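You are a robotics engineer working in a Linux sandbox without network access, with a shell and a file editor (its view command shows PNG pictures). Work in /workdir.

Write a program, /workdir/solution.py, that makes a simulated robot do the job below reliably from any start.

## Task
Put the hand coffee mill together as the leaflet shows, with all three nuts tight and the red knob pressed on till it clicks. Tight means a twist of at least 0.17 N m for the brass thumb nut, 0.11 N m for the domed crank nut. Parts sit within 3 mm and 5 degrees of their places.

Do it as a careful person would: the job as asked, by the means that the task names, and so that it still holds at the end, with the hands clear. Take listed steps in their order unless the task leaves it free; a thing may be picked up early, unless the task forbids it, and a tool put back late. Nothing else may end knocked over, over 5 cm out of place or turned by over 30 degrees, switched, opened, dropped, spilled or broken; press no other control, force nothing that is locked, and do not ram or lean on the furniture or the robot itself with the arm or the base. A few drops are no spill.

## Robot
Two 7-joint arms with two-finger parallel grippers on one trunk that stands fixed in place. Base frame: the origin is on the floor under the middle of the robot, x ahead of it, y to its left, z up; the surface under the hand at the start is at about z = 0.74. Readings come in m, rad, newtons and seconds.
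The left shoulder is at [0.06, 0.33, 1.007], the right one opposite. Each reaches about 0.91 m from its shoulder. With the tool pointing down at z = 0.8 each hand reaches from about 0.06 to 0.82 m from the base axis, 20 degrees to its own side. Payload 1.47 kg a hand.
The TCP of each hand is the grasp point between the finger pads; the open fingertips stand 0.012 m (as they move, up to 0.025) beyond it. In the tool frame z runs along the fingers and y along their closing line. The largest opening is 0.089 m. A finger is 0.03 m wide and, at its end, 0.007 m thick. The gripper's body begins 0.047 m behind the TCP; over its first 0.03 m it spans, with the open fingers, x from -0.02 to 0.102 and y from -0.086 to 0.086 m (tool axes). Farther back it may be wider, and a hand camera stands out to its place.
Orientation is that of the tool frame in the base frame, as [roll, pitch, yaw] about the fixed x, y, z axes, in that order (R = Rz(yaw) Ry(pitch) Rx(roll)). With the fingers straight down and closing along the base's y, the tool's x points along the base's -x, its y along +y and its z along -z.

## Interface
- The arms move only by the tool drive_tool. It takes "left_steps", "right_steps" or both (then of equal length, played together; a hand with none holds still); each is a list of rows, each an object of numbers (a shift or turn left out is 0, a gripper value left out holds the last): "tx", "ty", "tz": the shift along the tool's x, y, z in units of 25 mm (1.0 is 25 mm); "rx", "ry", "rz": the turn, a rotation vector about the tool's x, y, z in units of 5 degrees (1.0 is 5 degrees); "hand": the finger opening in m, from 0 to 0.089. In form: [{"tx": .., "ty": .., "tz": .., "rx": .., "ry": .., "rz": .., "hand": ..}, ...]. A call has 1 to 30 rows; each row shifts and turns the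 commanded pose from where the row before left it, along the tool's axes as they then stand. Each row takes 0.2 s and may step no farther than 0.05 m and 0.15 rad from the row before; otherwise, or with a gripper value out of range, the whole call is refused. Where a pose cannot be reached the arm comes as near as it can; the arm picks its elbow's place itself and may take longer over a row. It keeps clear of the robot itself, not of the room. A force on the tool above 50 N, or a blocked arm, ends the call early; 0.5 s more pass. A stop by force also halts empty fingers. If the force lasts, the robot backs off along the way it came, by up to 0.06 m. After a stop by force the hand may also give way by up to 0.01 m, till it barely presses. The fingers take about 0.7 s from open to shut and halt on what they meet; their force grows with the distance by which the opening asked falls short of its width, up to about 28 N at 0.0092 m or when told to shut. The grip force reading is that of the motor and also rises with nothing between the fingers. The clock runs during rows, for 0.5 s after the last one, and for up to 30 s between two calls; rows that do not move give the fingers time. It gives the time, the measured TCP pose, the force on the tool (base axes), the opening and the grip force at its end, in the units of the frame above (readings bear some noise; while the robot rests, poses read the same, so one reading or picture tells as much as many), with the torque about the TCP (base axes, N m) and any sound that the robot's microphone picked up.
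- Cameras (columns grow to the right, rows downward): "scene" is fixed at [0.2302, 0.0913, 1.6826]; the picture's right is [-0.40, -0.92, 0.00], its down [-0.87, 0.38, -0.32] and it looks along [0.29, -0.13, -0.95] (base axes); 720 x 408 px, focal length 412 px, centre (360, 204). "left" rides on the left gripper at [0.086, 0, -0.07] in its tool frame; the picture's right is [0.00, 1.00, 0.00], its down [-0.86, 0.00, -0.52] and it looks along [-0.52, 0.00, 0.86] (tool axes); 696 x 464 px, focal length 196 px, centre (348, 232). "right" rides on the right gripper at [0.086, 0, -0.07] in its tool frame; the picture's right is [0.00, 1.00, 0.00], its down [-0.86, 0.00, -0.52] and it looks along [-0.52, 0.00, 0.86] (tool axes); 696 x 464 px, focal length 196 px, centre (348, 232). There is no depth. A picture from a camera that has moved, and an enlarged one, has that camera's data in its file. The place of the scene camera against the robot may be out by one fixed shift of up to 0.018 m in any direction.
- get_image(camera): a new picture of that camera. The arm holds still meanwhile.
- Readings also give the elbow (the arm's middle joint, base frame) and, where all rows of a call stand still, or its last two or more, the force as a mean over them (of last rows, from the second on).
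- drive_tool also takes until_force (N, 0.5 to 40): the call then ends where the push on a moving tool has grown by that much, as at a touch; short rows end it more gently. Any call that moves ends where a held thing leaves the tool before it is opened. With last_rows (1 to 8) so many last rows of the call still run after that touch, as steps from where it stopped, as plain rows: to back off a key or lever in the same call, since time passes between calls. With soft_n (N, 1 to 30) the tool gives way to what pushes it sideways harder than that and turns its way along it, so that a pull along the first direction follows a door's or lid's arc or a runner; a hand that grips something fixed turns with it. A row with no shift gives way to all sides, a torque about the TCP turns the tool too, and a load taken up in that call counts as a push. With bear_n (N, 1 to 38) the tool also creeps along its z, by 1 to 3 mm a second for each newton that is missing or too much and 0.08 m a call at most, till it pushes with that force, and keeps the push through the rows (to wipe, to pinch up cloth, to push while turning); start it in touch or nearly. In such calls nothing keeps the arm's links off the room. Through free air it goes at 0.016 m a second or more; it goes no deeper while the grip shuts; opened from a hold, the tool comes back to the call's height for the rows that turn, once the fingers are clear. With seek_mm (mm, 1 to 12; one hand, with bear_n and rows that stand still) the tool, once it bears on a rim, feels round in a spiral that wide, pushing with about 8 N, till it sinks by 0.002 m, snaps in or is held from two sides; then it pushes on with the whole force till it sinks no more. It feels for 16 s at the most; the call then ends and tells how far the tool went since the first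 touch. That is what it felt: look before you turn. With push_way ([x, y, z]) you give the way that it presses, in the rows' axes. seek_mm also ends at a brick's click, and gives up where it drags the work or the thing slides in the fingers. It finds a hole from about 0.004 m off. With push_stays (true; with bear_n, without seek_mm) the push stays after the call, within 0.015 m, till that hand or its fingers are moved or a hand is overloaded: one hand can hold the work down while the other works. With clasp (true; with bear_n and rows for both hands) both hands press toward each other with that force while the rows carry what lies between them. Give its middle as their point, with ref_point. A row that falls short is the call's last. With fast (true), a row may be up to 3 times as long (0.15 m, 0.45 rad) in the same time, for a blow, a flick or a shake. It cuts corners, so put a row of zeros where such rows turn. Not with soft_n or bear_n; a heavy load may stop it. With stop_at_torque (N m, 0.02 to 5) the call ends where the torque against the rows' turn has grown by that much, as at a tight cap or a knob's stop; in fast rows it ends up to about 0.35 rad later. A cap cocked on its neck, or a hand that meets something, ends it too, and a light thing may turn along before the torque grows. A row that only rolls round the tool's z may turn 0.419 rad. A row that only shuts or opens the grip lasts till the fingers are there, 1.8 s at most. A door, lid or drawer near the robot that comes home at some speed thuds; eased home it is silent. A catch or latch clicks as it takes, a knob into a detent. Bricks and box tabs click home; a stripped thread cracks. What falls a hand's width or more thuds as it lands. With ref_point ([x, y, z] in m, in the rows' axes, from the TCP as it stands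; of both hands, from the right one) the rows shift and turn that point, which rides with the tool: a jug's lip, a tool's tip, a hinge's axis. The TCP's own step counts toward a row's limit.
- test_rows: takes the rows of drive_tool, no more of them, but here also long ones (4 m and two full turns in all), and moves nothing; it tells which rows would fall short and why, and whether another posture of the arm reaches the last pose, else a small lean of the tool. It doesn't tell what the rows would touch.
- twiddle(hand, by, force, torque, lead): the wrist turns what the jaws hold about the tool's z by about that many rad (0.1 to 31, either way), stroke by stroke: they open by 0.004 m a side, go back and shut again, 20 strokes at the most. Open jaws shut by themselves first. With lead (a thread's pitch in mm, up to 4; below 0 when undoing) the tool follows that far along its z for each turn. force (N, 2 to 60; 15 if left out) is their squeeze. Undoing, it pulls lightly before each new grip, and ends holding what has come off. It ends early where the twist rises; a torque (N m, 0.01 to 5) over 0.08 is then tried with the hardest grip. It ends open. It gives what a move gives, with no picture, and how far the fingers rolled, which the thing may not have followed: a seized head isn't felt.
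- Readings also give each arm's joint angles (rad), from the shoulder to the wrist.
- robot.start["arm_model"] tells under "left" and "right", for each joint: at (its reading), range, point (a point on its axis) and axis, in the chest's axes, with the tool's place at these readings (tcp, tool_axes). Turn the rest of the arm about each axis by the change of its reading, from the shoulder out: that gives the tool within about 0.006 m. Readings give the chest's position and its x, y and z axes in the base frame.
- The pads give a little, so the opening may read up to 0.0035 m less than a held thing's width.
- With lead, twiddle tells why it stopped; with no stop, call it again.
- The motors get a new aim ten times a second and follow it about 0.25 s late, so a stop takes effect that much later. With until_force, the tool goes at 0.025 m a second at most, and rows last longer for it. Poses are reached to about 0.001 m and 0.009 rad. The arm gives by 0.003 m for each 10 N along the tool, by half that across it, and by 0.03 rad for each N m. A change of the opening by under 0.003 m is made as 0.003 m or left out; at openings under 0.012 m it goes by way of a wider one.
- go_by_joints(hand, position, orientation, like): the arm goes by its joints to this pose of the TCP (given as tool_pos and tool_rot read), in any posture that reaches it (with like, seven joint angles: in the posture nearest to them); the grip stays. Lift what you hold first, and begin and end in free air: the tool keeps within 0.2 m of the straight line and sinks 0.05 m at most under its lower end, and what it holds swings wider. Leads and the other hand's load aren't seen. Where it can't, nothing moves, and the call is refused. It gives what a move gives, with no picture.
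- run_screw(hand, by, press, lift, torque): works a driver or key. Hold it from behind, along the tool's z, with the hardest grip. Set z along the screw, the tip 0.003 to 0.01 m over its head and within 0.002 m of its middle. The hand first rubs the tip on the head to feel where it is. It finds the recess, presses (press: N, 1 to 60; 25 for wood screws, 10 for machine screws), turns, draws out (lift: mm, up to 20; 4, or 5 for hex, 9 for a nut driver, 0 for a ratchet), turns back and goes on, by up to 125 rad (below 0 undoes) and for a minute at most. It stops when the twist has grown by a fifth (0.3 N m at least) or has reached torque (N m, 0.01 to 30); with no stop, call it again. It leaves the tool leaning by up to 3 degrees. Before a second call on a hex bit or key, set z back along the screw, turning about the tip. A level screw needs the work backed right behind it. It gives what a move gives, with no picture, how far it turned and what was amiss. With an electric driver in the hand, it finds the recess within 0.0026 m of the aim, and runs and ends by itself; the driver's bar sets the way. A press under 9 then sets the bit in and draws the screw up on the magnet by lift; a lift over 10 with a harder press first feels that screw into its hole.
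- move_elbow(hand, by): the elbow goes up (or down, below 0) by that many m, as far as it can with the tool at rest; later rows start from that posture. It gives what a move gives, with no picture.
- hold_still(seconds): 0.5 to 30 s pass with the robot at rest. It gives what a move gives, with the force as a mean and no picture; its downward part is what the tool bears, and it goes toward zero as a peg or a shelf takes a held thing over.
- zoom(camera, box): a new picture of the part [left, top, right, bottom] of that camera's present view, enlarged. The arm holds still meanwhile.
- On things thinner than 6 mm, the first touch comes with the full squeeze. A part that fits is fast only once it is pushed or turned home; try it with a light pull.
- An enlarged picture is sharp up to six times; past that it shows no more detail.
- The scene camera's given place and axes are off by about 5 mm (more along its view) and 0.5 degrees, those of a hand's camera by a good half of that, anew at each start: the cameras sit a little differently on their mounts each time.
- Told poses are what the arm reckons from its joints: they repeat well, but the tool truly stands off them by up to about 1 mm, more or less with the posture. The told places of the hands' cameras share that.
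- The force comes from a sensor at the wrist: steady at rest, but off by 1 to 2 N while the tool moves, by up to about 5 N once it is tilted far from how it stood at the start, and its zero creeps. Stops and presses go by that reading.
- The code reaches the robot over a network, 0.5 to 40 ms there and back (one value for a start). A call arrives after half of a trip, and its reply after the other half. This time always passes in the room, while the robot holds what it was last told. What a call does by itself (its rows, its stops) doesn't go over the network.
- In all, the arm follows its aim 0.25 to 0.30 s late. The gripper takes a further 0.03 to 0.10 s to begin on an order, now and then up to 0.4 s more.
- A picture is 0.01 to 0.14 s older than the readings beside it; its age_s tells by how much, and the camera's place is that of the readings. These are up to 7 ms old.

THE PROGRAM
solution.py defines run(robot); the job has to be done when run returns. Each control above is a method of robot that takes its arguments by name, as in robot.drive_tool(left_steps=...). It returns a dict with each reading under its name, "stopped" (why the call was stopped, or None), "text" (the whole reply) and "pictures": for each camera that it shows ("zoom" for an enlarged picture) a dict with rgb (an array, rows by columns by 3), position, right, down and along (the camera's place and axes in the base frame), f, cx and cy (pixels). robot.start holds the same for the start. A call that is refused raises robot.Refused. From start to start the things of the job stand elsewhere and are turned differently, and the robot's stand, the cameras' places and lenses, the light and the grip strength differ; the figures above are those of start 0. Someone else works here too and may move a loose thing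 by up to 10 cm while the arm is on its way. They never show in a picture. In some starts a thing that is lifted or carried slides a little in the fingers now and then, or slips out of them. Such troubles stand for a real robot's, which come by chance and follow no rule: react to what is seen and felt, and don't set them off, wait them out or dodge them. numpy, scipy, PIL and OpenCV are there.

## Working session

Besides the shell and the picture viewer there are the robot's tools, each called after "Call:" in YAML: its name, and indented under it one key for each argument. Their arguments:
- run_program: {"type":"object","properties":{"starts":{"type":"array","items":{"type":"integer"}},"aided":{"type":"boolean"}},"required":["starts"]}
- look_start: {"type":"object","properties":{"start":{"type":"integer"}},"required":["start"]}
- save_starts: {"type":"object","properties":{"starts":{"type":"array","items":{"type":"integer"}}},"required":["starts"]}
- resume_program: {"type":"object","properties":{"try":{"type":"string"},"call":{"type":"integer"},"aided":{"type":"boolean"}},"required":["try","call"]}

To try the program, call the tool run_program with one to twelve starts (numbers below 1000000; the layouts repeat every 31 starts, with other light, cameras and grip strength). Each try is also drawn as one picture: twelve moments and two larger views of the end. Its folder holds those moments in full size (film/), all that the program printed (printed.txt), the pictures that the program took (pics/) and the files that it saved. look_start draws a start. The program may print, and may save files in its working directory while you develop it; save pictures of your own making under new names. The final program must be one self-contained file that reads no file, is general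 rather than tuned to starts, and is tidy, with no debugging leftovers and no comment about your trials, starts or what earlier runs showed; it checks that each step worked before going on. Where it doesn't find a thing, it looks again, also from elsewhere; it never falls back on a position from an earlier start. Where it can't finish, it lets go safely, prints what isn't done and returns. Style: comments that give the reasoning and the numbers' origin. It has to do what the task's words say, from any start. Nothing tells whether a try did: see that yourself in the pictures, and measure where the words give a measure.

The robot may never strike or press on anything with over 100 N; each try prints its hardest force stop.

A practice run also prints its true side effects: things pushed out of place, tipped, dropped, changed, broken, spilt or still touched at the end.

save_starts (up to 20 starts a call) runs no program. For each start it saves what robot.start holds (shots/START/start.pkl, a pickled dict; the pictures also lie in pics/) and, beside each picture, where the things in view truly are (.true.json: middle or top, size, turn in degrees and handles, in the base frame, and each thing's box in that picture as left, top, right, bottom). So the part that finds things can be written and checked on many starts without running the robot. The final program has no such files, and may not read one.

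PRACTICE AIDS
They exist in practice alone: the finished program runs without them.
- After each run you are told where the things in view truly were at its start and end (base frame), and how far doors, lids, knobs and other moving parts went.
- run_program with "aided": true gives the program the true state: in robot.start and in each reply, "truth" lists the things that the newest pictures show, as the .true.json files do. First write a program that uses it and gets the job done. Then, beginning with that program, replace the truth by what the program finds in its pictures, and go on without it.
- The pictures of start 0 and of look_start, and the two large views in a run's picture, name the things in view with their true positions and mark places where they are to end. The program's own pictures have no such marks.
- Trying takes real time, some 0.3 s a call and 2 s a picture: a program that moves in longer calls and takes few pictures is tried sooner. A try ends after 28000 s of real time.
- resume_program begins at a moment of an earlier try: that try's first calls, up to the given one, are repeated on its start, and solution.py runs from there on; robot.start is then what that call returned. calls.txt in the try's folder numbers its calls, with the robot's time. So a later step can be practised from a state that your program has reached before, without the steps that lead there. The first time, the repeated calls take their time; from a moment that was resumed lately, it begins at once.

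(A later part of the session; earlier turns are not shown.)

```bash
cd /workdir; ls; ls dev; wc -l dev/*.py; cat dev/build.sh; ls runs | tail -5; nproc; free -g
```

```text
__pycache__
dev
pics
runs
shots
solution.py
start0
base.py
build.sh
cal.py
cal2.py
cal3.py
dbg.py
e1.py
e2.py
e3.py
e4.py
e5.py
fing.pkl
fing.py
fing2.py
lay.py
m1.py
m2.py
m3.py
meas.py
mont.py
off.py
p1_arm.py
p2_vision.py
p3_parts.py
p4_room.py
p6_hands.py
t1.py
truth.py
x1.py
x2.py
x3.py
   90 dev/base.py
   58 dev/cal.py
   40 dev/cal2.py
   25 dev/cal3.py
   44 dev/dbg.py
   27 dev/e1.py
   19 dev/e2.py
   30 dev/e3.py
   11 dev/e4.py
   33 dev/e5.py
   97 dev/fing.py
   20 dev/fing2.py
   24 dev/lay.py
   15 dev/m1.py
   17 dev/m2.py
   18 dev/m3.py
   44 dev/meas.py
   12 dev/mont.py
   35 dev/off.py
  240 dev/p1_arm.py
  280 dev/p2_vision.py
   51 dev/p3_parts.py
  161 dev/p4_room.py
  154 dev/p6_hands.py
   19 dev/t1.py
   32 dev/truth.py
   42 dev/x1.py
   22 dev/x2.py
   27 dev/x3.py
 1687 total
#!/bin/bash
# build.sh tail.py : development build
cd /workdir/dev
cat p[1-9]_*.py dbg.py truth.py "$@" > ../solution.py && python3 -m py_compile ../solution.py && wc -l ../solution.py
016_start0
017_start0
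018_start0
019_start0
020_start0
2
               total        used        free      shared  buff/cache   available
Mem:               3           0           3           0           0           3
Swap:              0           0           0
```

```bash
cd /workdir/dev; cat p1_arm.py
```

```text
"""Puts the hand coffee mill together in the order of its leaflet.

Lengths are in mm and angles in rad, in the base frame, unless a comment says otherwise.
The sizes of parts and hand were measured on enlarged, rectified camera pictures.
"""
import cv2
import numpy as np
from scipy.spatial.transform import Rotation

deg = np.radians
BENCH = 740.0                      # height of the bench top
UP = np.array([0.0, 0.0, 1.0])


class Trouble(Exception):
    """A step did not go as planned; the text says how."""


# ---------------------------------------------------------------- geometry

def spin(vector):
    """The rotation matrix of a rotation vector."""
    return Rotation.from_rotvec(vector).as_matrix()


def spin_of(matrix):
    """The rotation vector of a rotation matrix."""
    return Rotation.from_matrix(matrix).as_rotvec()


def yawed(angle):
    return spin(UP * angle)


def heading(angle):
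    return np.array([np.cos(angle), np.sin(angle), 0.0])


def wrap(angle, period=2 * np.pi):
    return (angle + period / 2) % period - period / 2


def unit(v):
    return v / np.maximum(np.linalg.norm(v, axis=-1, keepdims=True), 1e-9)


class Pose:
    """A place and an orientation; a @ b is b carried along with a."""

    def __init__(self, p, R=None):
        self.p = np.array(p, float)
        self.R = np.eye(3) if R is None else np.array(R, float)

    def __matmul__(self, other):
        return Pose(self.p + self.R @ other.p, self.R @ other.R)

    def __add__(self, shift):
        return Pose(self.p + shift, self.R)

    def __sub__(self, shift):
        return Pose(self.p - shift, self.R)

    def inverse(self):
        return Pose(-self.R.T @ self.p, self.R.T)

    def outward(self, points):
        return points @ self.R.T + self.p

    def inward(self, points):
        return (points - self.p) @ self.R

    def turned(self, vector, about):
        R = spin(vector)
        return Pose(about + R @ (self.p - about), R @ self.R)

    @property
    def yaw(self):
        return np.arctan2(self.R[1, 0], self.R[0, 0])

    @property
    def tilt(self):
        return np.arccos(np.clip(self.R[2, 2], -1, 1))


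def between(a, b, share):
    return Pose(a.p + share * (b.p - a.p), spin(share * spin_of(b.R @ a.R.T)) @ a.R)


def attitude(azimuth, lean):
    """Tool axes with the fingers leaning from straight down toward `azimuth`.

    The camera is on the upper side, so a lean lifts it clear of the work, and the
    closing line stays level, so upright parts are gripped squarely at any lean.
    """
    return yawed(azimuth) @ spin([0, -lean, 0]) @ np.diag([1.0, -1.0, -1.0])


# ---------------------------------------------------------------- the arms

CAMERA_PITCH = deg(31.13)          # the hand camera looks this far back toward the fingers
CAMERA = Pose([86, 0, -70], np.array([[0, 1, 0],
                                      [-np.cos(CAMERA_PITCH), 0, -np.sin(CAMERA_PITCH)],
                                      [-np.sin(CAMERA_PITCH), 0, np.cos(CAMERA_PITCH)]]).T)
WIDE_OPEN = 88.7


def tip_reach(width):
    """How far the fingertips stand beyond the TCP: they swing on links 54.7 mm long."""
    return 25 - 54.7 + np.sqrt(54.7 ** 2 - (width / 2 - 9.1) ** 2)


class Arm:
    """One arm: its latest readings, its kinematics and its plain moves."""

    def __init__(self, robot, side, start):
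        self.robot, self.side = robot, side
        self.sign = 1 if side == "left" else -1
        self.camera = CAMERA       # in the tool frame, until it is calibrated
        self.load = self.held = None       # the part in the fingers, and its pose in the tool frame
        self.read(start)
        self.aim, self.idle_force = self.tool, self.force
        model, chest = start["arm_model"][side], np.array(start["chest position"])
        self.q0 = np.array(model["at"])
        self.limits = np.array(model["range"])
        self.points = (np.array(model["point"]) + chest) * 1000
        self.axes = unit(np.array(model["axis"]))
        self.tool0 = Pose((np.array(model["tcp"]) + chest) * 1000, self.tool.R)

    def read(self, reply):
        get = lambda name: np.array(reply[f"{self.side}_{name}"], float)
        self.tool = Pose(get("tool_pos") * 1000, Rotation.from_euler("xyz", get("tool_rot")).as_matrix())
        self.force, self.moment = get("contact_force"), get("moment")
        self.width, self.q = float(get("width")) * 1000, get("joint angles")
        self.stopped, self.text = reply.get("stopped"), reply.get("text", "")

    def forward(self, q):
        """Tool places, tool axes, joint points and joint axes for rows of joint angles."""
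        R, t = np.tile(np.eye(3), (len(q), 1, 1)), np.zeros((len(q), 3))
        points, axes = [], []
        for point, axis, angle in zip(self.points, self.axes, (q - self.q0).T):
            points.append(R @ point + t)
            axes.append(R @ axis)
            R = R @ spin(axis * angle[:, None])
            t = points[-1] - R @ point
        return R @ self.tool0.p + t, R @ self.tool0.R, np.stack(points, 1), np.stack(axes, 1)

    def solve(self, poses, q, rounds=40):
        """Joint angles for the poses, by damped least squares from the rows of q.

        The spare freedom keeps the elbow upright (third joint near zero). Also gives how
        well each posture serves: 0 if it misses its pose or is close to a joint's end or
        to full stretch, else the Jacobian's smallest singular value.
        """
        p, R = np.array([a.p for a in poses]), np.array([a.R for a in poses])
        q = np.array(q, float)
        for i in range(rounds + 1):
            p1, R1, points, axes = self.forward(q)
            error = np.c_[(p - p1) / 1000, 0.3 * spin_of(R @ R1.transpose(0, 2, 1))]
            J = np.concatenate([np.cross(axes, p1[:, None] - points) / 1000, 0.3 * axes], 2)
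            JJ = J.transpose(0, 2, 1) @ J
            if i == rounds:
                break
            late = i >= rounds - 6
            inverse = J @ np.linalg.inv(JJ + (1e-5 if late else 3e-4) * np.eye(6))
            bias = np.zeros_like(q)
            bias[:, 2] = 0 if late else -0.3 * q[:, 2]
            step = bias + np.einsum("nij,nj->ni", inverse, error - np.einsum("nij,ni->nj", J, bias))
            step *= np.minimum(1, 0.5 / np.maximum(np.abs(step).max(1, keepdims=True), 1e-9))
            q = np.clip(q + step, self.limits[:, 0], self.limits[:, 1])
        room = np.minimum(q - self.limits[:, 0], self.limits[:, 1] - q).min(1)
        good = (np.linalg.norm(error, axis=1) < 5e-4) & (room > 0.12) & (q[:, 3] > 0.6) & (np.abs(q[:, 2]) < 1)
        return q, good * np.sqrt(np.linalg.eigvalsh(JJ)[:, 0].clip(0))

    def postures(self, poses):
        """The best joint angles for each pose, tried from several postures of the wrist."""
        wrists = [(0, 0.8, 0), (0, 0.8, 2.3), (0, 0.8, -2.3), (1.2, 0.8, -1.2), (-1.2, 0.8, 1.2), (0, -0.7, 0)]
        seeds = []
        for pose in poses:
            x, y, _ = pose.p - 200 * pose.R[:, 2] - self.points[0]
            seeds += [(-self.sign * np.arctan2(y, x), 0.3, 0, 1.8, *wrist) for wrist in wrists]
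        q, merit = self.solve([pose for pose in poses for _ in wrists], seeds)
        rank = np.where(merit > 0, merit - 0.012 * np.abs(q[:, 4]) - 0.003 * np.abs(q[:, 6]), -1)
        best = rank.reshape(len(poses), -1).argmax(1) + len(wrists) * np.arange(len(poses))
        return q[best], merit[best]

    def drive(self, poses, hand=None, **options):
        """Leads the tool through the poses, one row each (units: 25 mm and 5 degrees)."""
        rows = []
        for last, pose in zip([self.aim] + poses, poses):
            step = last.inverse() @ pose
            values = np.r_[step.p / 25, spin_of(step.R) / deg(5)].round(6)
            rows.append(dict(zip(("tx", "ty", "tz", "rx", "ry", "rz"), map(float, values))))
        if hand is not None:
            rows[0]["hand"] = min(hand, WIDE_OPEN) / 1000
        self.read(self.robot.drive_tool(**{self.side + "_steps": rows}, **options))
        # Rows count from the commanded pose. A stop leaves that on the rows' way, as far as the tool got.
        if {"bear_n", "soft_n"} & set(options) or "is now the measured one" in self.text:
            self.aim = self.tool
        elif self.stopped:
            way = [between(a, b, k) for a, b in zip([self.aim] + poses, poses) for k in np.linspace(0, 1, 21)]
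            self.aim = min(way, key=lambda pose: np.linalg.norm(np.r_[pose.p - self.tool.p, 60 * (pose.R - self.tool.R).ravel()]))
        else:
            self.aim = poses[-1]
        # Some calls shift it unseen. The joints follow to 0.5 mm and 6 mrad, and give under a
        # push; any larger gap is taken to be such a shift.
        give = max(np.linalg.norm(self.force - self.idle_force) - 1.2, 0)
        shift, turn = self.tool.p - self.aim.p, spin_of(self.tool.R @ self.aim.R.T)
        shift -= shift.clip(-0.5 - give, 0.5 + give)
        turn -= turn.clip(-0.006 - 0.003 * give, 0.006 + 0.003 * give)
        self.aim = self.aim.turned(turn, self.aim.p) + shift

    def move(self, goal, step=35.0, **options):
        """Goes straight to the goal in rows of at most `step`; a stop ends the move."""
        gap = self.aim.inverse() @ goal
        n = int(max(np.linalg.norm(gap.p) / step - 1e-6, np.linalg.norm(spin_of(gap.R)) / 0.13)) + 1
        poses = [between(self.aim, goal, k / n) for k in range(1, n + 1)]
        for i in range(0, n, 30):
            self.drive(poses[i:i + 30], **options)
            if self.stopped:
                break

    def swing(self, goal, q):
        angles = Rotation.from_matrix(goal.R).as_euler("xyz")
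        self.read(self.robot.go_by_joints(hand=self.side, position=(goal.p / 1000).tolist(),
                                          orientation=angles.tolist(), like=list(map(float, q))))
        self.aim, self.idle_force = self.tool if self.stopped else goal, self.force

    def grip(self, width):
        self.drive([self.aim], hand=width)

    def picture(self, box):
        return View(self.robot.zoom(camera=self.side, box=box)["pictures"]["zoom"], self)

    def look(self, centre, radius):
        """An enlarged picture that holds a ball of this radius round `centre`."""
        x, y, z = (self.tool @ self.camera).inward(np.asarray(centre, float))
        half = int(np.clip(196 * radius * (x * x + y * y + z * z) / max(z, 20) ** 3, 39, 232))
        u = int(np.clip(348 + 196 * x / z, 1.5 * half, 696 - 1.5 * half))
        v = int(np.clip(232 + 196 * y / z, half, 464 - half))
        return self.picture([max(0, u - 3 * half // 2), v - half, min(696, u + 3 * half // 2), v + half])
```

```bash
cd /workdir/dev; cat p2_vision.py; cat p3_parts.py
```

```text
# ---------------------------------------------------------------- pictures

def hand_blocks(width):
    """The hand as boxes (low corner, high corner) in the tool frame, fingers first."""
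    h, tip = width / 2, tip_reach(width)
    finger = [((-15.5, h, tip - 18), (15.5, h + 7, tip + 1)),
              ((-15.5, h, tip - 38), (15.5, h + 12, tip - 18)),
              ((-19, h, tip - 52), (19, h + 22, tip - 38)),
              ((-19, h, -80), (19, h + 42, tip - 52))]
    mirrored = [((a[0], -b[1], a[2]), (b[0], -a[1], b[2])) for a, b in finger]
    body = [((-31, -53, -90), (31, 53, -47)), ((-38, -50, -150), (38, 50, -90)),
            ((-72, -28, -128), (-38, 28, -78))]
    return np.array(finger + mirrored + body, float)


class View:
    """A picture of a hand camera, with the place of the hand as it was taken."""

    def __init__(self, picture, arm):
        self.rgb, self.f = picture["rgb"], picture["f"]
        self.centre = np.array([picture["cx"], picture["cy"]]) - 0.5     # pixel indices
        self.tool, self.width, self.eye = arm.tool, arm.width, arm.tool @ arm.camera
        # In the logarithm an edge is as strong in the arm's shadow as in full light.
        self.log = cv2.GaussianBlur(np.log(self.rgb.astype(np.float32) + 12), (0, 0), 0.9)

    def project(self, points, eye=None):
        v = (eye or self.eye).inward(points)
        return self.centre + self.f * v[..., :2] / np.maximum(v[..., 2:], 1)

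    def sample(self, uv, image=None):
        uv = uv.astype(np.float32)
        return cv2.remap(self.log if image is None else image, uv[..., 0], uv[..., 1],
                         cv2.INTER_LINEAR, borderMode=cv2.BORDER_REPLICATE)

    def shows(self, points):
        """Which points lie in the picture and not behind the hand."""
        uv = self.project(points)
        seen = ((uv > 4) & (uv < np.array(self.rgb.shape[1::-1]) - 5)).all(1)
        eye = self.tool.inward(self.eye.p)
        ray = self.tool.inward(points) - eye + 1e-6
        for low, high in hand_blocks(self.width + 1)[:9]:
            a, b = (low - [1, 0, 0] - eye) / ray, (high + [1, 0, 1] - eye) / ray
            enter, leave = np.minimum(a, b).max(1), np.maximum(a, b).min(1)
            seen &= (enter > leave) | (enter > 1) | (leave < 0)
        return seen

    def normals(self, points, tangents, eye=None):
        """Pixels of edge points, and the unit normals of the edges there."""
        uv = self.project(points, eye)
        along = unit(self.project(points + 0.05 * tangents, eye) - uv)
        return uv, np.c_[-along[:, 1], along[:, 0]]

    def nearest_edges(self, uv, normals, reach, rising=False):
        """Offset (pixels) and strength of the best edge within `reach` along each normal."""
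        steps = np.arange(-int(2 * reach) - 2, int(2 * reach) + 3) / 2
        cut = self.sample(uv[:, None] + steps[None, :, None] * normals[:, None])
        slope = cut[:, 2:] - cut[:, :-2]
        slope = slope.mean(2).clip(0) if rising else np.sqrt((slope ** 2).mean(2))
        peak = (slope[:, 1:-1] >= slope[:, :-2]) & (slope[:, 1:-1] > slope[:, 2:])
        # Near edges are preferred, so that a strong neighbour does not draw the model off.
        k = (np.sqrt(slope[:, 1:-1]) * peak * np.exp(-0.7 * (steps[2:-2] / reach) ** 2)).argmax(1)
        i = np.arange(len(uv))
        before, at, after = slope[i, k], slope[i, k + 1], slope[i, k + 2]
        shift = (0.25 * (before - after) / np.minimum(before - 2 * at + after, -1e-6)).clip(-0.5, 0.5)
        return steps[k + 2] + shift, at * peak[i, k]

    def flat(self, centre, half, pitch, image=None):
        """The picture laid flat on the level plane through `centre`: rows along x, columns along y."""
        ticks = np.arange(-round(half / pitch), round(half / pitch) + 1) * pitch
        grid = np.stack(np.meshgrid(ticks, ticks, [0.0], indexing="ij"), -1)[:, :, 0] + centre
        return self.sample(self.project(grid), image), grid


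def robust_step(J, residuals, weights, scale, pull, widths):
    """One Gauss-Newton step with Cauchy weights and a prior that pulls by `pull`."""
    w = weights / (1 + (residuals / scale) ** 2)
    prior = 1 / np.square(widths)
    return np.linalg.solve(J.T @ (J * w[:, None]) + np.diag(prior), J.T @ (w * residuals) + prior * pull)


# ---------------------------------------------------------------- camera calibration

def finger_outline(width):
    """Points, tangents and outward directions on the edges that the hand shows its camera."""
    h, tip = width / 2, tip_reach(width)
    lines = [((15, h + 2.8, tip), (15, h + 6.2, tip), (0, 0, 1), 6),                # tip
             ((15, h + 7, tip - 1.5), (15, h + 7, tip - 15.5), (0, 1, 0), 12),      # back, thin part
             ((15, h + 11.55, tip - 20), (15, h + 11.55, tip - 32), (0, 1, 0), 12),  # back, thick part
             ((9, h, tip + 1.2), (-9, h, tip + 1.2), (0, -1, 0), 12),               # end of the pad
             ((-15.5, h, tip - 5), (-15.5, h, tip - 30), (0, -1, 0), 14)]           # far side of the pad
    if width < 60:
        lines.append(((15, h + 9, tip - 18), (15, h + 10.8, tip - 18), (0, 0, 1), 6))   # step in the back
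    if width < 30:
        lines.append(((29.9, h + 4, -47), (29.9, h + 14, -47), (-1, 0, 0), 16))     # rim of the white body
    rows = [np.c_[np.linspace(a, b, n), np.tile(unit(np.subtract(b, a)), (n, 1)), np.tile(out, (n, 1))]
            for a, b, out, n in lines]
    rows = np.vstack(rows)
    rows = np.vstack([rows, rows * np.tile([1, -1, 1], 3)])
    return rows[:, :3], rows[:, 3:6], rows[:, 6:]


def camera_from_fingers(views):
    """The camera's true pose in the tool frame, and the share of finger edges that agree.

    The mount is off by several mm, far more than the fits allow. The black fingers stand at
    known places in the tool frame, right where parts are held, so they make the best gauge.
    """
    outlines = [finger_outline(view.width) for view in views]
    mount = lambda x: Pose(CAMERA.p + CAMERA.R @ x[:3], CAMERA.R @ spin(x[3:]))

    # A first guess: the shift that puts dark just inside the outline and light just outside.
    shifts = np.mgrid[-9:9.1:0.6, -9:9.1:0.6, -12:12.1:2].reshape(3, -1).T
    score = np.zeros(len(shifts))
    for view, (points, _, out) in zip(views, outlines):
        grey = cv2.GaussianBlur(view.log.mean(2), (0, 0), 2)
        keep = points[:, 2] > -40
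        light, dark = (view.sample(view.project(side[None] - (shifts @ CAMERA.R.T)[:, None], CAMERA), grey)
                       for side in ((points + 0.8 * out)[keep], (points - 0.8 * out)[keep]))
        score += (light - dark).clip(-0.3, 0.3).sum(1)
    x = np.r_[shifts[score.argmax()], 0, 0, 0]

    nudges = np.diag([0.01] * 3 + [1e-4] * 3)
    for reach in (10, 10, 7, 5, 4, 3, 3, 2, 2):
        J, offsets, weights = [], [], []
        for view, (points, tangents, out) in zip(views, outlines):
            uv, n = view.normals(points, tangents, mount(x))
            n *= np.sign(((view.project(points + 0.1 * out, mount(x)) - uv) * n).sum(1))[:, None]
            offset, strength = view.nearest_edges(uv, n, reach, rising=True)
            J.append(np.array([((view.project(points, mount(x + d)) - uv) * n).sum(1) / d.sum() for d in nudges]).T)
            offsets.append(offset)
            weights.append(strength > 0.04)
        offsets, weights = np.concatenate(offsets), np.concatenate(weights)
        x += robust_step(np.vstack(J), offsets, weights, reach / 3, -x, [4, 4, 8, 0.01, 0.01, 0.01])
    return mount(x), np.mean(weights & (np.abs(offsets) < 0.8))


# ---------------------------------------------------------------- shapes and their fitting

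class Turned:
    """A turned piece: a closed profile of (radius, height) about an upright axis at `at`.

    `rims` are the corners whose circles show as edges; `flanks` are the corners from which a
    straight side runs to the next corner and shows as an outline.
    """

    def __init__(self, profile, rims, flanks=(), at=(0, 0, 0)):
        self.profile, self.rims, self.flanks = np.array(profile, float), rims, flanks
        self.at = np.array(at, float)
        self.low = self.profile[:, 1].min()
        cells = np.round((self.profile - [0, self.low]) * 10).astype(np.int32)
        solid = np.zeros(cells.max(0)[::-1] + 4, np.uint8)
        cv2.fillPoly(solid, [cells + [0, 1]], 1)
        self.solid = cv2.erode(solid, np.ones((3, 3), np.uint8)) > 0      # cells of 0.1 mm

    def holds(self, points):
        d = points - self.at
        i = np.round((d[..., 2] - self.low) * 10 + 1).astype(int).clip(0, self.solid.shape[0] - 1)
        j = np.round(np.hypot(d[..., 0], d[..., 1]) * 10).astype(int).clip(0, self.solid.shape[1] - 1)
        return self.solid[i, j]

    def edges(self, eye):
        eye = eye - self.at
        points, tangents = [np.zeros((0, 3))], [np.zeros((0, 3))]
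        for r, z in self.profile[list(self.rims)]:
            a = np.linspace(0, 2 * np.pi, int(np.clip(5 * r, 24, 90)), endpoint=False)
            points.append(np.c_[r * np.cos(a), r * np.sin(a), np.full_like(a, z)])
            tangents.append(np.c_[-np.sin(a), np.cos(a), np.zeros_like(a)])
        for k in self.flanks:
            (r0, z0), (r1, z1) = self.profile[k], self.profile[k + 1]
            # The outline lies where the surface's normal is square to the line of sight.
            cosine = (r0 + (eye[2] - z0) * (r1 - r0) / (z1 - z0)) / max(np.hypot(*eye[:2]), 1e-6)
            if abs(cosine) < 0.9:
                for a in np.arctan2(eye[1], eye[0]) + np.arccos(cosine) * np.array([1, -1]):
                    ends = r0 * heading(a) + z0 * UP, r1 * heading(a) + z1 * UP
                    line = np.linspace(*ends, int(np.clip(abs(z1 - z0), 6, 30)))[1:-1]
                    points.append(line)
                    tangents.append(np.tile(unit(ends[1] - ends[0]), (len(line), 1)))
        return np.vstack(points) + self.at, np.vstack(tangents)


class Block:
    """A box-shaped piece that hides what lies behind or in it."""

    def __init__(self, low, high):
        self.low, self.high = np.array(low) + 0.15, np.array(high) - 0.15

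    def holds(self, points):
        return ((points > self.low) & (points < self.high)).all(-1)

    def edges(self, eye):
        return np.zeros((0, 3)), np.zeros((0, 3))


class Lines:
    """Straight edges, each given by its two ends."""

    def __init__(self, *lines):
        runs = [np.linspace(a, b, int(np.clip(np.linalg.norm(np.subtract(a, b)) / 2, 6, 30)))[1:-1] for a, b in lines]
        self.points = np.vstack(runs)
        self.tangents = np.vstack([np.tile(unit(run[-1] - run[0]), (len(run), 1)) for run in runs])

    def holds(self, points):
        return np.zeros(points.shape[:-1], bool)

    def edges(self, eye):
        return self.points, self.tangents


def visible_edges(shape, eye):
    """The edge points of a shape (a list of pieces) that an eye sees, all in the shape's frame."""
    points, tangents = map(np.vstack, zip(*(piece.edges(eye) for piece in shape)))
    sight = points[:, None] + unit(eye - points)[:, None] * np.geomspace(0.6, 130, 70)[:, None]
    free = ~np.any([piece.holds(sight).any(1) for piece in shape], 0)
    return points[free], tangents[free]


def edges_in(view, shape, pose):
    points, tangents = visible_edges(shape, pose.inward(view.eye.p))
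    points, tangents = pose.outward(points), tangents @ pose.R.T
    seen = view.shows(points)
    return points[seen], tangents[seen]


def slide_search(view, shape, pose, axes, reach):
    """The shift along two axes, up to `reach`, that lays the shape's edges best on the picture's."""
    points, tangents = edges_in(view, shape, pose)
    if len(points) < 12:
        return np.zeros(3)
    pitch = max(0.4, reach / 22)
    scale = view.f / view.eye.inward(points)[:, 2].mean()             # pixels per mm
    smooth = cv2.GaussianBlur(view.log, (0, 0), max(0.7 * pitch * scale, 0.8))
    gx, gy = cv2.Sobel(smooth, -1, 1, 0), cv2.Sobel(smooth, -1, 0, 1)
    # The gradient with its angle doubled: the same for light-to-dark and dark-to-light.
    field = np.dstack([(gx * gx - gy * gy).mean(2), (2 * gx * gy).mean(2)])
    size = np.linalg.norm(field, axis=2, keepdims=True)
    field /= size + 3 * np.median(size) + 1e-6
    uv, n = view.normals(points, tangents)
    doubled = np.c_[n[:, 0] ** 2 - n[:, 1] ** 2, 2 * n[:, 0] * n[:, 1]]
    ticks = np.arange(-reach, reach + 1e-6, pitch)
    shifts = np.stack(np.meshgrid(ticks, ticks), -1).reshape(-1, 2) @ axes
    score = (view.sample(view.project(points + shifts[:, None]), field) * doubled).sum(2).mean(1)
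    return shifts[(score - 0.03 * np.linalg.norm(shifts, axis=1) / reach).argmax()]


def fit(views, shape, pose, widths, search=0.0, frame=np.eye(3), pivot=(0, 0, 0), first=1.2):
    """The pose that lays the shape's edges on those in the pictures, and the share that agree.

    `widths` tells how far the pose may be off: three shifts along and three turns about the
    columns of `frame`, the turns round the shape's point `pivot`. With `search`, the shifts
    along the first two columns are tried out that far to begin with.
    """
    if search:
        pose = pose + slide_search(views[-1], shape, pose, frame.T[:2], search)
    widths, moved, support = np.maximum(widths, 1e-6), np.zeros(6), 0.0
    for reach in np.r_[first, first, np.geomspace(first, 0.3, 6), 0.3]:
        about = pose.outward(np.array(pivot, float))
        J, offsets, weights = [], [], []
        for view in views:
            points, tangents = edges_in(view, shape, pose)
            if len(points) < 12:
                continue
            scale = view.f / view.eye.inward(points)[:, 2].mean()
            uv, n = view.normals(points, tangents)
            offset, strength = view.nearest_edges(uv, n, max(reach * scale, 1.5))
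            motions = [np.tile(axis, (len(points), 1)) for axis in frame.T]
            motions += [np.cross(axis, points - about) for axis in frame.T]
            J.append(np.array([((view.project(points + 1e-3 * m) - uv) * n).sum(1) for m in motions]).T * 1e3 / scale)
            offsets.append(offset / scale)
            weights.append(np.clip(strength / 0.02 - 0.5, 0, 1))
        if not J:
            return pose, 0.0
        J, offsets, weights = np.vstack(J), np.concatenate(offsets), np.concatenate(weights)
        # Neighbouring points share their errors, so all together count as good to 0.04 mm.
        x = robust_step(J, offsets, weights / (0.04 ** 2 * len(offsets) / 2), reach / 2.5, -moved, widths)
        moved += x
        pose = pose.turned(frame @ x[3:], about) + frame @ x[:3]
        support = np.mean(weights * (np.abs(offsets) < max(0.2, 0.8 / scale)))
    return pose, support


# ---------------------------------------------------------------- the mill and its parts
# Each shape has its origin at the middle of its underside, standing as it is fitted. The mill's
# frame is on the bench under the middle of its pocket, x away from the robot.

PLATE, LID, HALF_BOX = 11.5, 85.0, 62.5      # top of the iron plate, top and half width of the box
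POCKET_DEPTH, SPINDLE_FOOT = 12.0, 56.0
STUDS = np.array([[-48.7, 48.7, 0], [48.7, -48.7, 0]])
STUD_TOP, EAR, EAR_SPAN = 103.0, 6.5, 68.8
CRANK_LENGTH = 78.0


def stud(at):
    return Turned([(0, LID), (3, LID), (2.8, STUD_TOP - 2), (2.05, STUD_TOP), (0, STUD_TOP)], [3], [1], at)


def square(half, z, cut=4):
    a = half - cut
    return [((s * half, -a, z), (s * half, a, z)) for s in (1, -1)] + [((-a, s * half, z), (a, s * half, z)) for s in (1, -1)]


BOX = [Lines(*square(HALF_BOX, LID - 0.5)),
       Turned([(22.7, LID), (22.7, LID - 12), (17.5, LID - 12), (17.5, 54), (60, 54), (60, LID)], [0])]
RING = [Turned([(15.5, 0), (22, 0), (22, 23.4), (21.4, 24), (17.6, 24)], [0, 3, 4])]
SPINDLE = [Turned([(0, 0), (14, 0), (14, 18), (7, 42), (6, 42), (6, 103), (5.4, 103), (5.4, 114), (3.8, 114),
                   (3.8, 125), (2.9, 128), (0, 128)], [2, 3, 5, 10], [2, 4, 8])]
HOPPER = [Turned([(23, 0), (29, 0), (29, 49.7), (25.7, 50)], [2, 3], [1]),
          Turned([(8.2, 40), (12.1, 40), (12.1, 50), (8.2, 50)], [2, 3]),
          Lines(*[((s * 32, t * 9.8, EAR), (s * 68, t * 9.8, EAR)) for s in (1, -1) for t in (1, -1)]),
          *[Turned([(4.2, 0), (9.8, 0), (9.8, EAR), (4.2, EAR)], [3], at=(s * EAR_SPAN, 0, 0)) for s in (1, -1)]]
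THUMB_NUT = [Turned([(3.2, 0), (8, 0), (8, 8), (12.1, 8), (12.1, 18.5), (11.6, 19), (3.4, 19)], [3, 4, 6], [3])]
BUSH = [Turned([(6.3, 0), (8, 0), (8, 8.5), (12, 8.5), (12, 22), (11, 23), (6.5, 23)], [3, 4, 6], [3])]
COVER = [Turned([(12.7, 0), (30, 0), (30, 10), (29, 11), (12.7, 11)], [1, 2, 4], [1])]
COLLAR = [Turned([(6.4, 0), (15.7, 0), (15.7, 10), (7.2, 10), (6.4, 9.2)], [1, 2, 3])]
DOMED_NUT = [Turned([(0, 0), (9, 0), (9, 5), (12.1, 5), (12.1, 17.5), (7.4, 23), (0, 23)], [3, 4, 5], [3])]
KNOB = [Turned([(3, 0), (9, 0), (9, 17), (14, 22), (14, 33), (9, 38), (0, 38), (0, 16), (3, 16)],
               [1, 3, 4, 5], [1, 2, 3, 4])]
# The crank's origin is under its hexagonal hole; its x runs toward the knob's pin.
HEXAGON = [6.2 * heading(k * np.pi / 3) + 10 * UP for k in range(7)]
CRANK = [Turned([(5.6, 0), (12.4, 0), (12.4, 10), (5.6, 10)], [1, 2]),
         Turned([(0, 0), (11.3, 0), (11.3, 10), (3, 10), (3, 26), (2, 27), (0, 27)], [1, 2, 5], [3], (CRANK_LENGTH, 0, 0)),
         Block((9, -6, 3), (CRANK_LENGTH, 6, 10.3)),
         Lines(*[((13, s * 6, 10), (CRANK_LENGTH - 12, s * 6, 10)) for s in (1, -1)], *zip(HEXAGON, HEXAGON[1:]))]
# The drawer's origin is where tray and front meet; its x runs the way that it slides in.
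TRAY, TRAY_HALF, TRAY_HIGH = 86.0, 27.5, 31.0
DRAWER = [Block((-8, -32.5, 0), (0, 32.5, 39)),
          Lines(*[((3, s * y, TRAY_HIGH), (TRAY - 3, s * y, TRAY_HIGH)) for s in (1, -1) for y in (TRAY_HALF, 24)],
                *[((x, -24, TRAY_HIGH), (x, 24, TRAY_HIGH)) for x in (TRAY, TRAY - 3.5)],
                *[((x, -31, 38.5), (x, 31, 38.5)) for x in (0, -8)],
                *[((-8, s * 32.5, 38.5), (0, s * 32.5, 38.5)) for s in (1, -1)])]
```

```bash
cd /workdir/dev; cat p4_room.py; cat p6_hands.py
```

```text
# ---------------------------------------------------------------- room for the hands

class Solid:
    """Room to keep out of: a box between two corners, or the upright cylinder that fills it."""

    def __init__(self, low, high, rounded=False, frame=Pose([0, 0, 0])):
        self.half, self.pose = np.subtract(high, low) / 2, frame @ Pose(np.add(high, low) / 2)
        self.rounded = rounded

    def at(self, frame):
        return Solid(-self.half, self.half, self.rounded, frame @ self.pose)

    def distance(self, points):
        d = np.abs(self.pose.inward(points))
        if self.rounded:
            d = np.stack([np.hypot(d[..., 0], d[..., 1]), d[..., 2]], -1) - self.half[1:]
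        else:
            d = d - self.half
        return np.linalg.norm(d.clip(0), axis=-1) + d.max(-1).clip(None, 0)

    def skin(self, spacing=10):
        """Points all over the surface."""
        ticks = [np.linspace(-h, h, int(2 * h / spacing) + 2) for h in self.half]
        points = np.stack(np.meshgrid(*ticks), -1).reshape(-1, 3)
        points = points[(np.abs(points) > self.half - 1e-6).any(1)]
        if self.rounded:
            points[:, :2] = unit(points[:, :2]) * np.abs(points[:, :2]).max(1, keepdims=True)
        return self.pose.outward(points)


def post(radius, top, x=0.0, y=0.0):
    return Solid((x - radius, y - radius, 0), (x + radius, y + radius, top), rounded=True)


# The fittings of the workplace, in the mill's frame.
LEAFLETS = Pose([115, 0, 0], spin([0, deg(31), 0]))       # they lean back from a line behind the mill
FITTINGS = [*[Solid((0, a, 0), (150, b, 310), frame=LEAFLETS) for a, b in ((-800, -326), (-237, 187), (300, 760))],
            post(78, 28, -140, -360),                                                   # tower stand
            *[post(10, 235, x, y) for x, y in ((-85, -365), (-170, -315), (-170, -412))],   # and its rods
            post(72, 14, 10, -380), Solid((-230, -800, 0), (110, -450, 130)),           # its loose parts
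            *[post(23, 13, x, 283) for x in (-172, -96, -20)], post(28, 10, 62, 277),   # valve handwheels, seal
            Solid((-230, 325, 0), (110, 760, 65))]                                      # valve manifold
MILL_HULL = [Solid((-94, -76, 0), (74, 76, PLATE)), Solid((-63, -63, 0), (63, 63, LID)),
             *[post(3, STUD_TOP, x, y) for x, y, _ in STUDS]]
CAMERA_HULL = Solid((31, -25, -100), (103, 25, -47))


def hand_points(width):
    """Points on the hand, and the margin that each needs: least at the tips, which are known best."""
    points = np.vstack([Solid(*block).skin() for block in hand_blocks(width)] + [CAMERA_HULL.skin()])
    return points, np.interp(points[:, 2], [-90, -47, 5], [8, 3, 0])


LINK = 58.0                        # radius of balls that enclose the arm's links


def link_points(arm, q):
    """Middles of such balls from the shoulder to the hand, for rows of joint angles."""
    p, R, joints, _ = arm.forward(q)
    chain = np.concatenate([joints[:, [1, 2, 3, 4, 6]], (p - 175 * R[:, :, 2])[:, None]], 1)
    share = np.linspace(0, 1, 7)[:, None]
    return (chain[:, :-1, None] * (1 - share) + chain[:, 1:, None] * share).reshape(len(q), -1, 3)


def clearance(arm, q, width, solids, load=None):
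    """How far the arm, its hand and its load (points in the tool frame) stay from the solids.

    The bench counts only where it is touched, since the fingertips work just above it.
    """
    p, R, _, _ = arm.forward(q)
    points, margins = hand_points(width)
    if load is not None:
        points, margins = np.vstack([points, load]), np.r_[margins, np.zeros(len(load))]
    hand, links = points @ R.transpose(0, 2, 1) + p[:, None], link_points(arm, q)
    low = np.minimum((hand[..., 2] - margins).min(1), links[..., 2].min(1) - LINK) - BENCH
    room = np.where(low < -0.5, low, 40.0)
    for solid in solids:
        room = np.minimum(room, solid.distance(links).min(1) - LINK)
        near = solid.distance(p - 50 * R[:, :, 2]) < 170
        if near.any():
            room[near] = np.minimum(room[near], (solid.distance(hand[near]) - margins).min(1))
    return room


def rate(arm, poses, width, solids, way):
    """The cost (infinite where it cannot be done) and the joint angles of working at each tool pose.

    The tool comes in a straight line from the pose shifted by `way`.
    """
    q, merit = arm.postures(poses)
    q_out, merit_out = arm.solve([pose + way for pose in poses], q, rounds=16)
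    merit = np.minimum(merit, merit_out)
    room = np.where(merit > 0.03, 40.0, 0)
    for share in (0, 0.15, 0.4, 1):
        left = room > 1
        if left.any():
            room[left] = np.minimum(room[left], clearance(arm, (q + share * (q_out - q))[left], width, solids))
    # Little room and a posture near a singular one both count against a pose.
    cost = 12 / room.clip(1, 25) + 0.1 / merit.clip(0.03, 0.09) + 0.15 * np.abs(q[:, 4]) + 0.1 * np.abs(q[:, 6])
    return np.where(room > 1, cost, np.inf), q_out


# ---------------------------------------------------------------- kinds of parts and how they are held

class Kind:
    """A kind of part: its shape, the room that it takes, and how the fingers may hold it.

    They close to `width` on the upright line through `spot`, and their tips reach down to the
    height `floor`, all in the part's frame. `bearings` are the directions that the tool may
    have there, and `folds` is the number of turned positions that look and serve alike.
    """

    def __init__(self, name, shape, hull, width, floor, spot=(0, 0), bite=(-5, 5), bearings=(0,), folds=24):
        self.name, self.shape, self.hull, self.width, self.floor = name, shape, hull, width, floor
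        self.spot, self.bite, self.bearings, self.folds = spot, bite, deg(bearings), folds
        self.skin = np.vstack([solid.skin() for solid in hull])
        self.height = self.skin[:, 2].max()
        self.radius = np.linalg.norm(self.skin - self.skin.mean(0), axis=1).max()
        self.opening = width + 10

    def hold(self, bearing, lean):
        """The tool's pose in the part's frame. The line runs `bite` = (across, back) from the pad's tip."""
        R, tip = attitude(bearing, lean), tip_reach(self.width)
        p = np.array([*self.spot, 0]) - R @ [self.bite[0], 0, tip - self.bite[1]]
        p[2] = self.floor - min((R @ [x, 0, tip + 1])[2] for x in (-15.5, 15.5))
        return Pose(p, R)

    def alike(self, pose):
        """The poses that look the same; of a lying part only those that keep the closing line level."""
        folds = self.folds if abs(pose.R[2, 2]) > 0.7 else min(self.folds, 2)
        return [pose @ Pose([0, 0, 0], yawed(2 * np.pi * k / folds)) for k in range(folds)]


# Floors: 1.5 clears the bench; ring and bush sink into their seats by 12 and 8.5; the spindle is
# held by its shaft, and the hopper above the studs that come up through its ears.
drawer = Kind("drawer", DRAWER, [Solid((0, -28, 0), (TRAY, 28, TRAY_HIGH)), Solid((-8, -33, 0), (0, 33, 39)),
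                                 Solid((-26, -8, 11), (-8, 8, 28))],
              55, 6, spot=(24, 0), bite=(0, 8), bearings=(0, 180), folds=1)
ring = Kind("ring burr", RING, [post(22, 24)], 44, 13.5)
spindle = Kind("spindle", SPINDLE, [post(14, 42), post(6, 128)], 12, 58, bite=(3, 8))
hopper = Kind("hopper", HOPPER, [post(29, 50), Solid((-81, -10, 0), (81, 10, EAR))],
              58, 27, bite=(0, 6), bearings=range(0, 180, 15), folds=2)
thumb_nut = Kind("thumb nut", THUMB_NUT, [post(12.1, 19)], 24.2, 4)
bush = Kind("bush", BUSH, [post(12, 23)], 24, 10)
cover = Kind("cover", COVER, [post(30, 11)], 60, 1.5)
collar = Kind("collar", COLLAR, [post(16, 10)], 31.6, 1.5)
crank = Kind("crank", CRANK, [post(12.4, 10), Solid((0, -6, 0), (CRANK_LENGTH, 6, 10)),
                              post(11.3, 10, CRANK_LENGTH), post(3, 27, CRANK_LENGTH)],
             24.8, 1.5, bearings=(-30, -15, 0, 15, 30, 150, 165, 180, 195, 210), folds=1)
domed_nut = Kind("domed nut", DOMED_NUT, [post(12.1, 23)], 24.2, 3)
knob = Kind("knob", KNOB, [post(14, 38)], 28, 14)


class Part:
    def __init__(self, kind, pose):
        self.kind, self.pose, self.fitted = kind, pose, False

    def solids(self):
        return [solid.at(self.pose) for solid in self.kind.hull]


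# ---------------------------------------------------------------- moving about and handling parts

HOVER = 60.0                       # the hand looks at a part from this far above its grip
LEANS = deg([30, 42, 18, 54, 6])   # at 30 degrees the camera looks straight down


def level_frame(tool):
    """Axes along the fingers' bearing, along their closing line, and up."""
    across = unit(tool.R[:, 1] * [1, 1, 0])
    return np.array([np.cross(across, UP), across, UP]).T


class Hands:
    """Both arms and what is known of the bench. One arm works while the other is parked."""

    def __init__(self, robot):
        self.robot = robot
        self.arms = [Arm(robot, side, robot.start) for side in ("left", "right")]
        self.mill, self.parts, self.busy = None, [], None

    def solids(self, arm, *but):
        """All that is in this arm's way, the parked arm included."""
        solids = [Solid((-100, -560, 0), (440, -260, 700), frame=Pose([0, 0, 980]) + [0, 820 * (arm.sign < 0), 0])]
        if self.mill:
            solids += [solid.at(self.mill) for solid in FITTINGS + MILL_HULL]
        return solids + [solid for part in self.parts if part not in but for solid in part.solids()]

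    def park(self, arm):
        self.busy = arm
        self.travel(arm, Pose([310, 400 * arm.sign, 1070], attitude(0, deg(15))))
        self.busy = None

    def travel(self, arm, goal, near=None):
        """Swings the arm to the goal, by way of higher poses where the direct way is not free."""
        if self.busy not in (None, arm):
            self.park(self.busy)
        self.busy = arm
        q, merit = arm.solve([goal], [near]) if near is not None else (None, [0])
        if merit[0] == 0:
            q, merit = arm.postures([goal])
        if merit[0] == 0:
            raise Trouble(f"the {arm.side} arm cannot reach {goal.p.round()}")
        solids = self.solids(arm, arm.load) + [Solid((0, -900, 0), (1200, 900, BENCH))]
        load = arm.held.outward(arm.load.kind.skin) if arm.load else None

        def retreats(pose, q):
            back = UP + 0.3 * unit((arm.points[0] - pose.p) * [1, 1, 0])
            poses = [pose + rise * back for rise in (50, 110, 180, 260)]
            angles, merits = arm.solve(poses, [q] * len(poses))
            return [(pose, q)] + [(a, b) for a, b, merit in zip(poses, angles, merits) if merit > 0]

        def free(a, b):
            path = np.linspace(a[1], b[1], int(np.abs(a[1] - b[1]).max() / 0.04) + 2)
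            p = arm.forward(path)[0]
            # go_by_joints refuses ways that bulge by 200 mm or sag by 50.
            if np.linalg.norm(p - np.linspace(p[0], p[-1], len(p)), axis=1).max() > 190:
                return False
            room = clearance(arm, path, arm.width, solids, load)
            return p[:, 2].min() > p[[0, -1], 2].min() - 45 and room.min() > min(15, room[0] - 1, room[-1] - 1)

        out, home = retreats(arm.tool, arm.q), retreats(goal, q[0])
        middle = Pose([450, 150 * arm.sign, 1060], attitude(0, deg(30)))
        ways = [[out[0], a, b, home[0]] for _, _, a, b in
                sorted((i + j, i, a, b) for i, a in enumerate(out) for j, b in enumerate(home))]
        ways += [way[:2] + [(middle, arm.postures([middle])[0][0])] + way[2:] for way in ways]
        for way in ways:
            legs = [(a, b) for a, b in zip(way, way[1:]) if a is not b]
            if all(free(a, b) for a, b in legs):
                for _, (pose, angles) in legs:
                    arm.swing(pose, angles)
                    if arm.stopped:
                        raise Trouble(f"the {arm.side} arm was stopped on its way: {arm.stopped}")
                return
        raise Trouble(f"the {arm.side} arm has no free way to {goal.p.round()}")

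    def plan(self, part, goals, way, leans=LEANS):
        """The best way to take the part to one of the goals: arm, hold, the part's pose, joint angles.

        None if no hold serves both for picking it up and for putting it there.
        """
        kind, starts, best, least = part.kind, part.kind.alike(part.pose), None, np.inf
        for rank, lean in enumerate(leans):
            holds = [kind.hold(bearing, lean) for bearing in kind.bearings]
            for arm in self.arms:
                solids = self.solids(arm, part)
                up, q = rate(arm, [pose @ hold for hold in holds for pose in starts], kind.opening, solids, HOVER * UP)
                up, q = up.reshape(len(holds), -1), q.reshape(len(holds), -1, 7)
                for i in np.flatnonzero(np.isfinite(up).any(1)):
                    down = rate(arm, [goal @ holds[i] for goal in goals], kind.opening, solids, way)[0]
                    cost = up[i].min() + down.min() + 0.7 * rank
                    if cost < least:
                        best, least = (arm, holds[i], starts[up[i].argmin()], q[i, up[i].argmin()]), cost
            if least < 7 + rank:
                break
        log("plan", kind.name, least, best and (best[0].side, np.degrees(np.arccos(-best[1].R[2, 2])), np.degrees((best[2] @ best[1]).yaw)))  # DEV
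        return best

    def pick(self, part, arm, hold, pose, q):
        """Looks at the part from close by, takes it and lifts it."""
        kind = part.kind
        self.travel(arm, pose @ hold + HOVER * UP, q)
        arm.grip(kind.opening)
        view = arm.look(pose.outward(kind.skin.mean(0)), kind.radius + 15)
        guess = pose  # DEV
        pose, support = fit([view], kind.shape, pose, [9, 9, 0, 0, 0, 0.2 * (kind.folds <= 2)], search=10)
        log("look", kind.name, pose.p, pose.p - guess.p, np.degrees(wrap(pose.yaw - guess.yaw)), support); show("look", view, (kind.shape, pose))  # DEV
        part.pose = pose
        arm.move(pose @ hold + (HOVER - 10) * UP)
        arm.move(pose @ hold, step=5, until_force=6)
        if arm.stopped:
            raise Trouble(f"the fingers met something above the {kind.name}")
        arm.grip(0)
        if not -4.5 < arm.width - kind.width < 2:
            raise Trouble(f"the fingers did not close on the {kind.name}")
        arm.load, arm.held = part, arm.tool.inverse() @ pose
        arm.held.p[1] -= arm.held.outward(np.array([*kind.spot, 0]))[1]      # the fingers centre it
        arm.move(arm.aim + HOVER * UP, step=12)

    def gauge(self, arm, view):
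        """Measures how the load sits in the fingers; they leave it free to slide and to pivot."""
        kind, pose = arm.load.kind, arm.tool @ arm.held
        guess = pose  # DEV
        pose, support = fit([view], kind.shape, pose, [2, 0.4, 1, 0.005, 0.03, 0.04 * (kind.folds <= 2)],
                            frame=level_frame(arm.tool), pivot=(*kind.spot, kind.floor + 6))
        log("gauge", kind.name, (pose.p - guess.p) @ level_frame(arm.tool), spin_of(pose.R @ guess.R.T) @ level_frame(arm.tool) * 1000, support); show("held", view, (kind.shape, pose))  # DEV
        arm.held = arm.tool.inverse() @ pose

    def release(self, arm, rise=HOVER):
        part, arm.load = arm.load, None
        part.pose = arm.tool @ arm.held
        arm.grip(part.kind.opening)
        arm.move(arm.aim + rise * UP, step=15)

    def stroke(self, part, seat):
        """The arm, hold, tool bearings (in turning order) and first joint angles for turning a nut."""
        kind, bearings, best, most = part.kind, deg(np.arange(160, -161, -8)), None, 0
        for arm in self.arms:
            for lean in deg([30, 20, 40, 50, 60]):
                hold = kind.hold(0, lean)
                cost, q = rate(arm, [Pose(seat, yawed(b)) @ hold for b in bearings], kind.opening,
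                               self.solids(arm, part), 25 * UP)
                cost = np.where(cost < 7, cost, np.inf)
                for first in range(len(bearings) - 3):
                    last = first
                    # A stroke ends where the posture would jump, and at 15 rows.
                    while last + 1 < len(bearings) and last < first + 15 and np.abs(q[last + 1] - q[last]).max() < 0.4:
                        last += 1
                        worth = last - first - 0.5 * cost[first:last + 1].max() + 2 * (arm is self.busy) - abs(lean - deg(30)) * 3
                        if worth > most:
                            best, most = (arm, hold, bearings[first:last + 1], q[first]), worth
        log("stroke", best and (best[0].side, np.degrees(np.arccos(-best[1].R[2, 2])).round(), np.degrees(best[2][[0, -1]]), best[3], round(most, 1)))  # DEV
        return best
```

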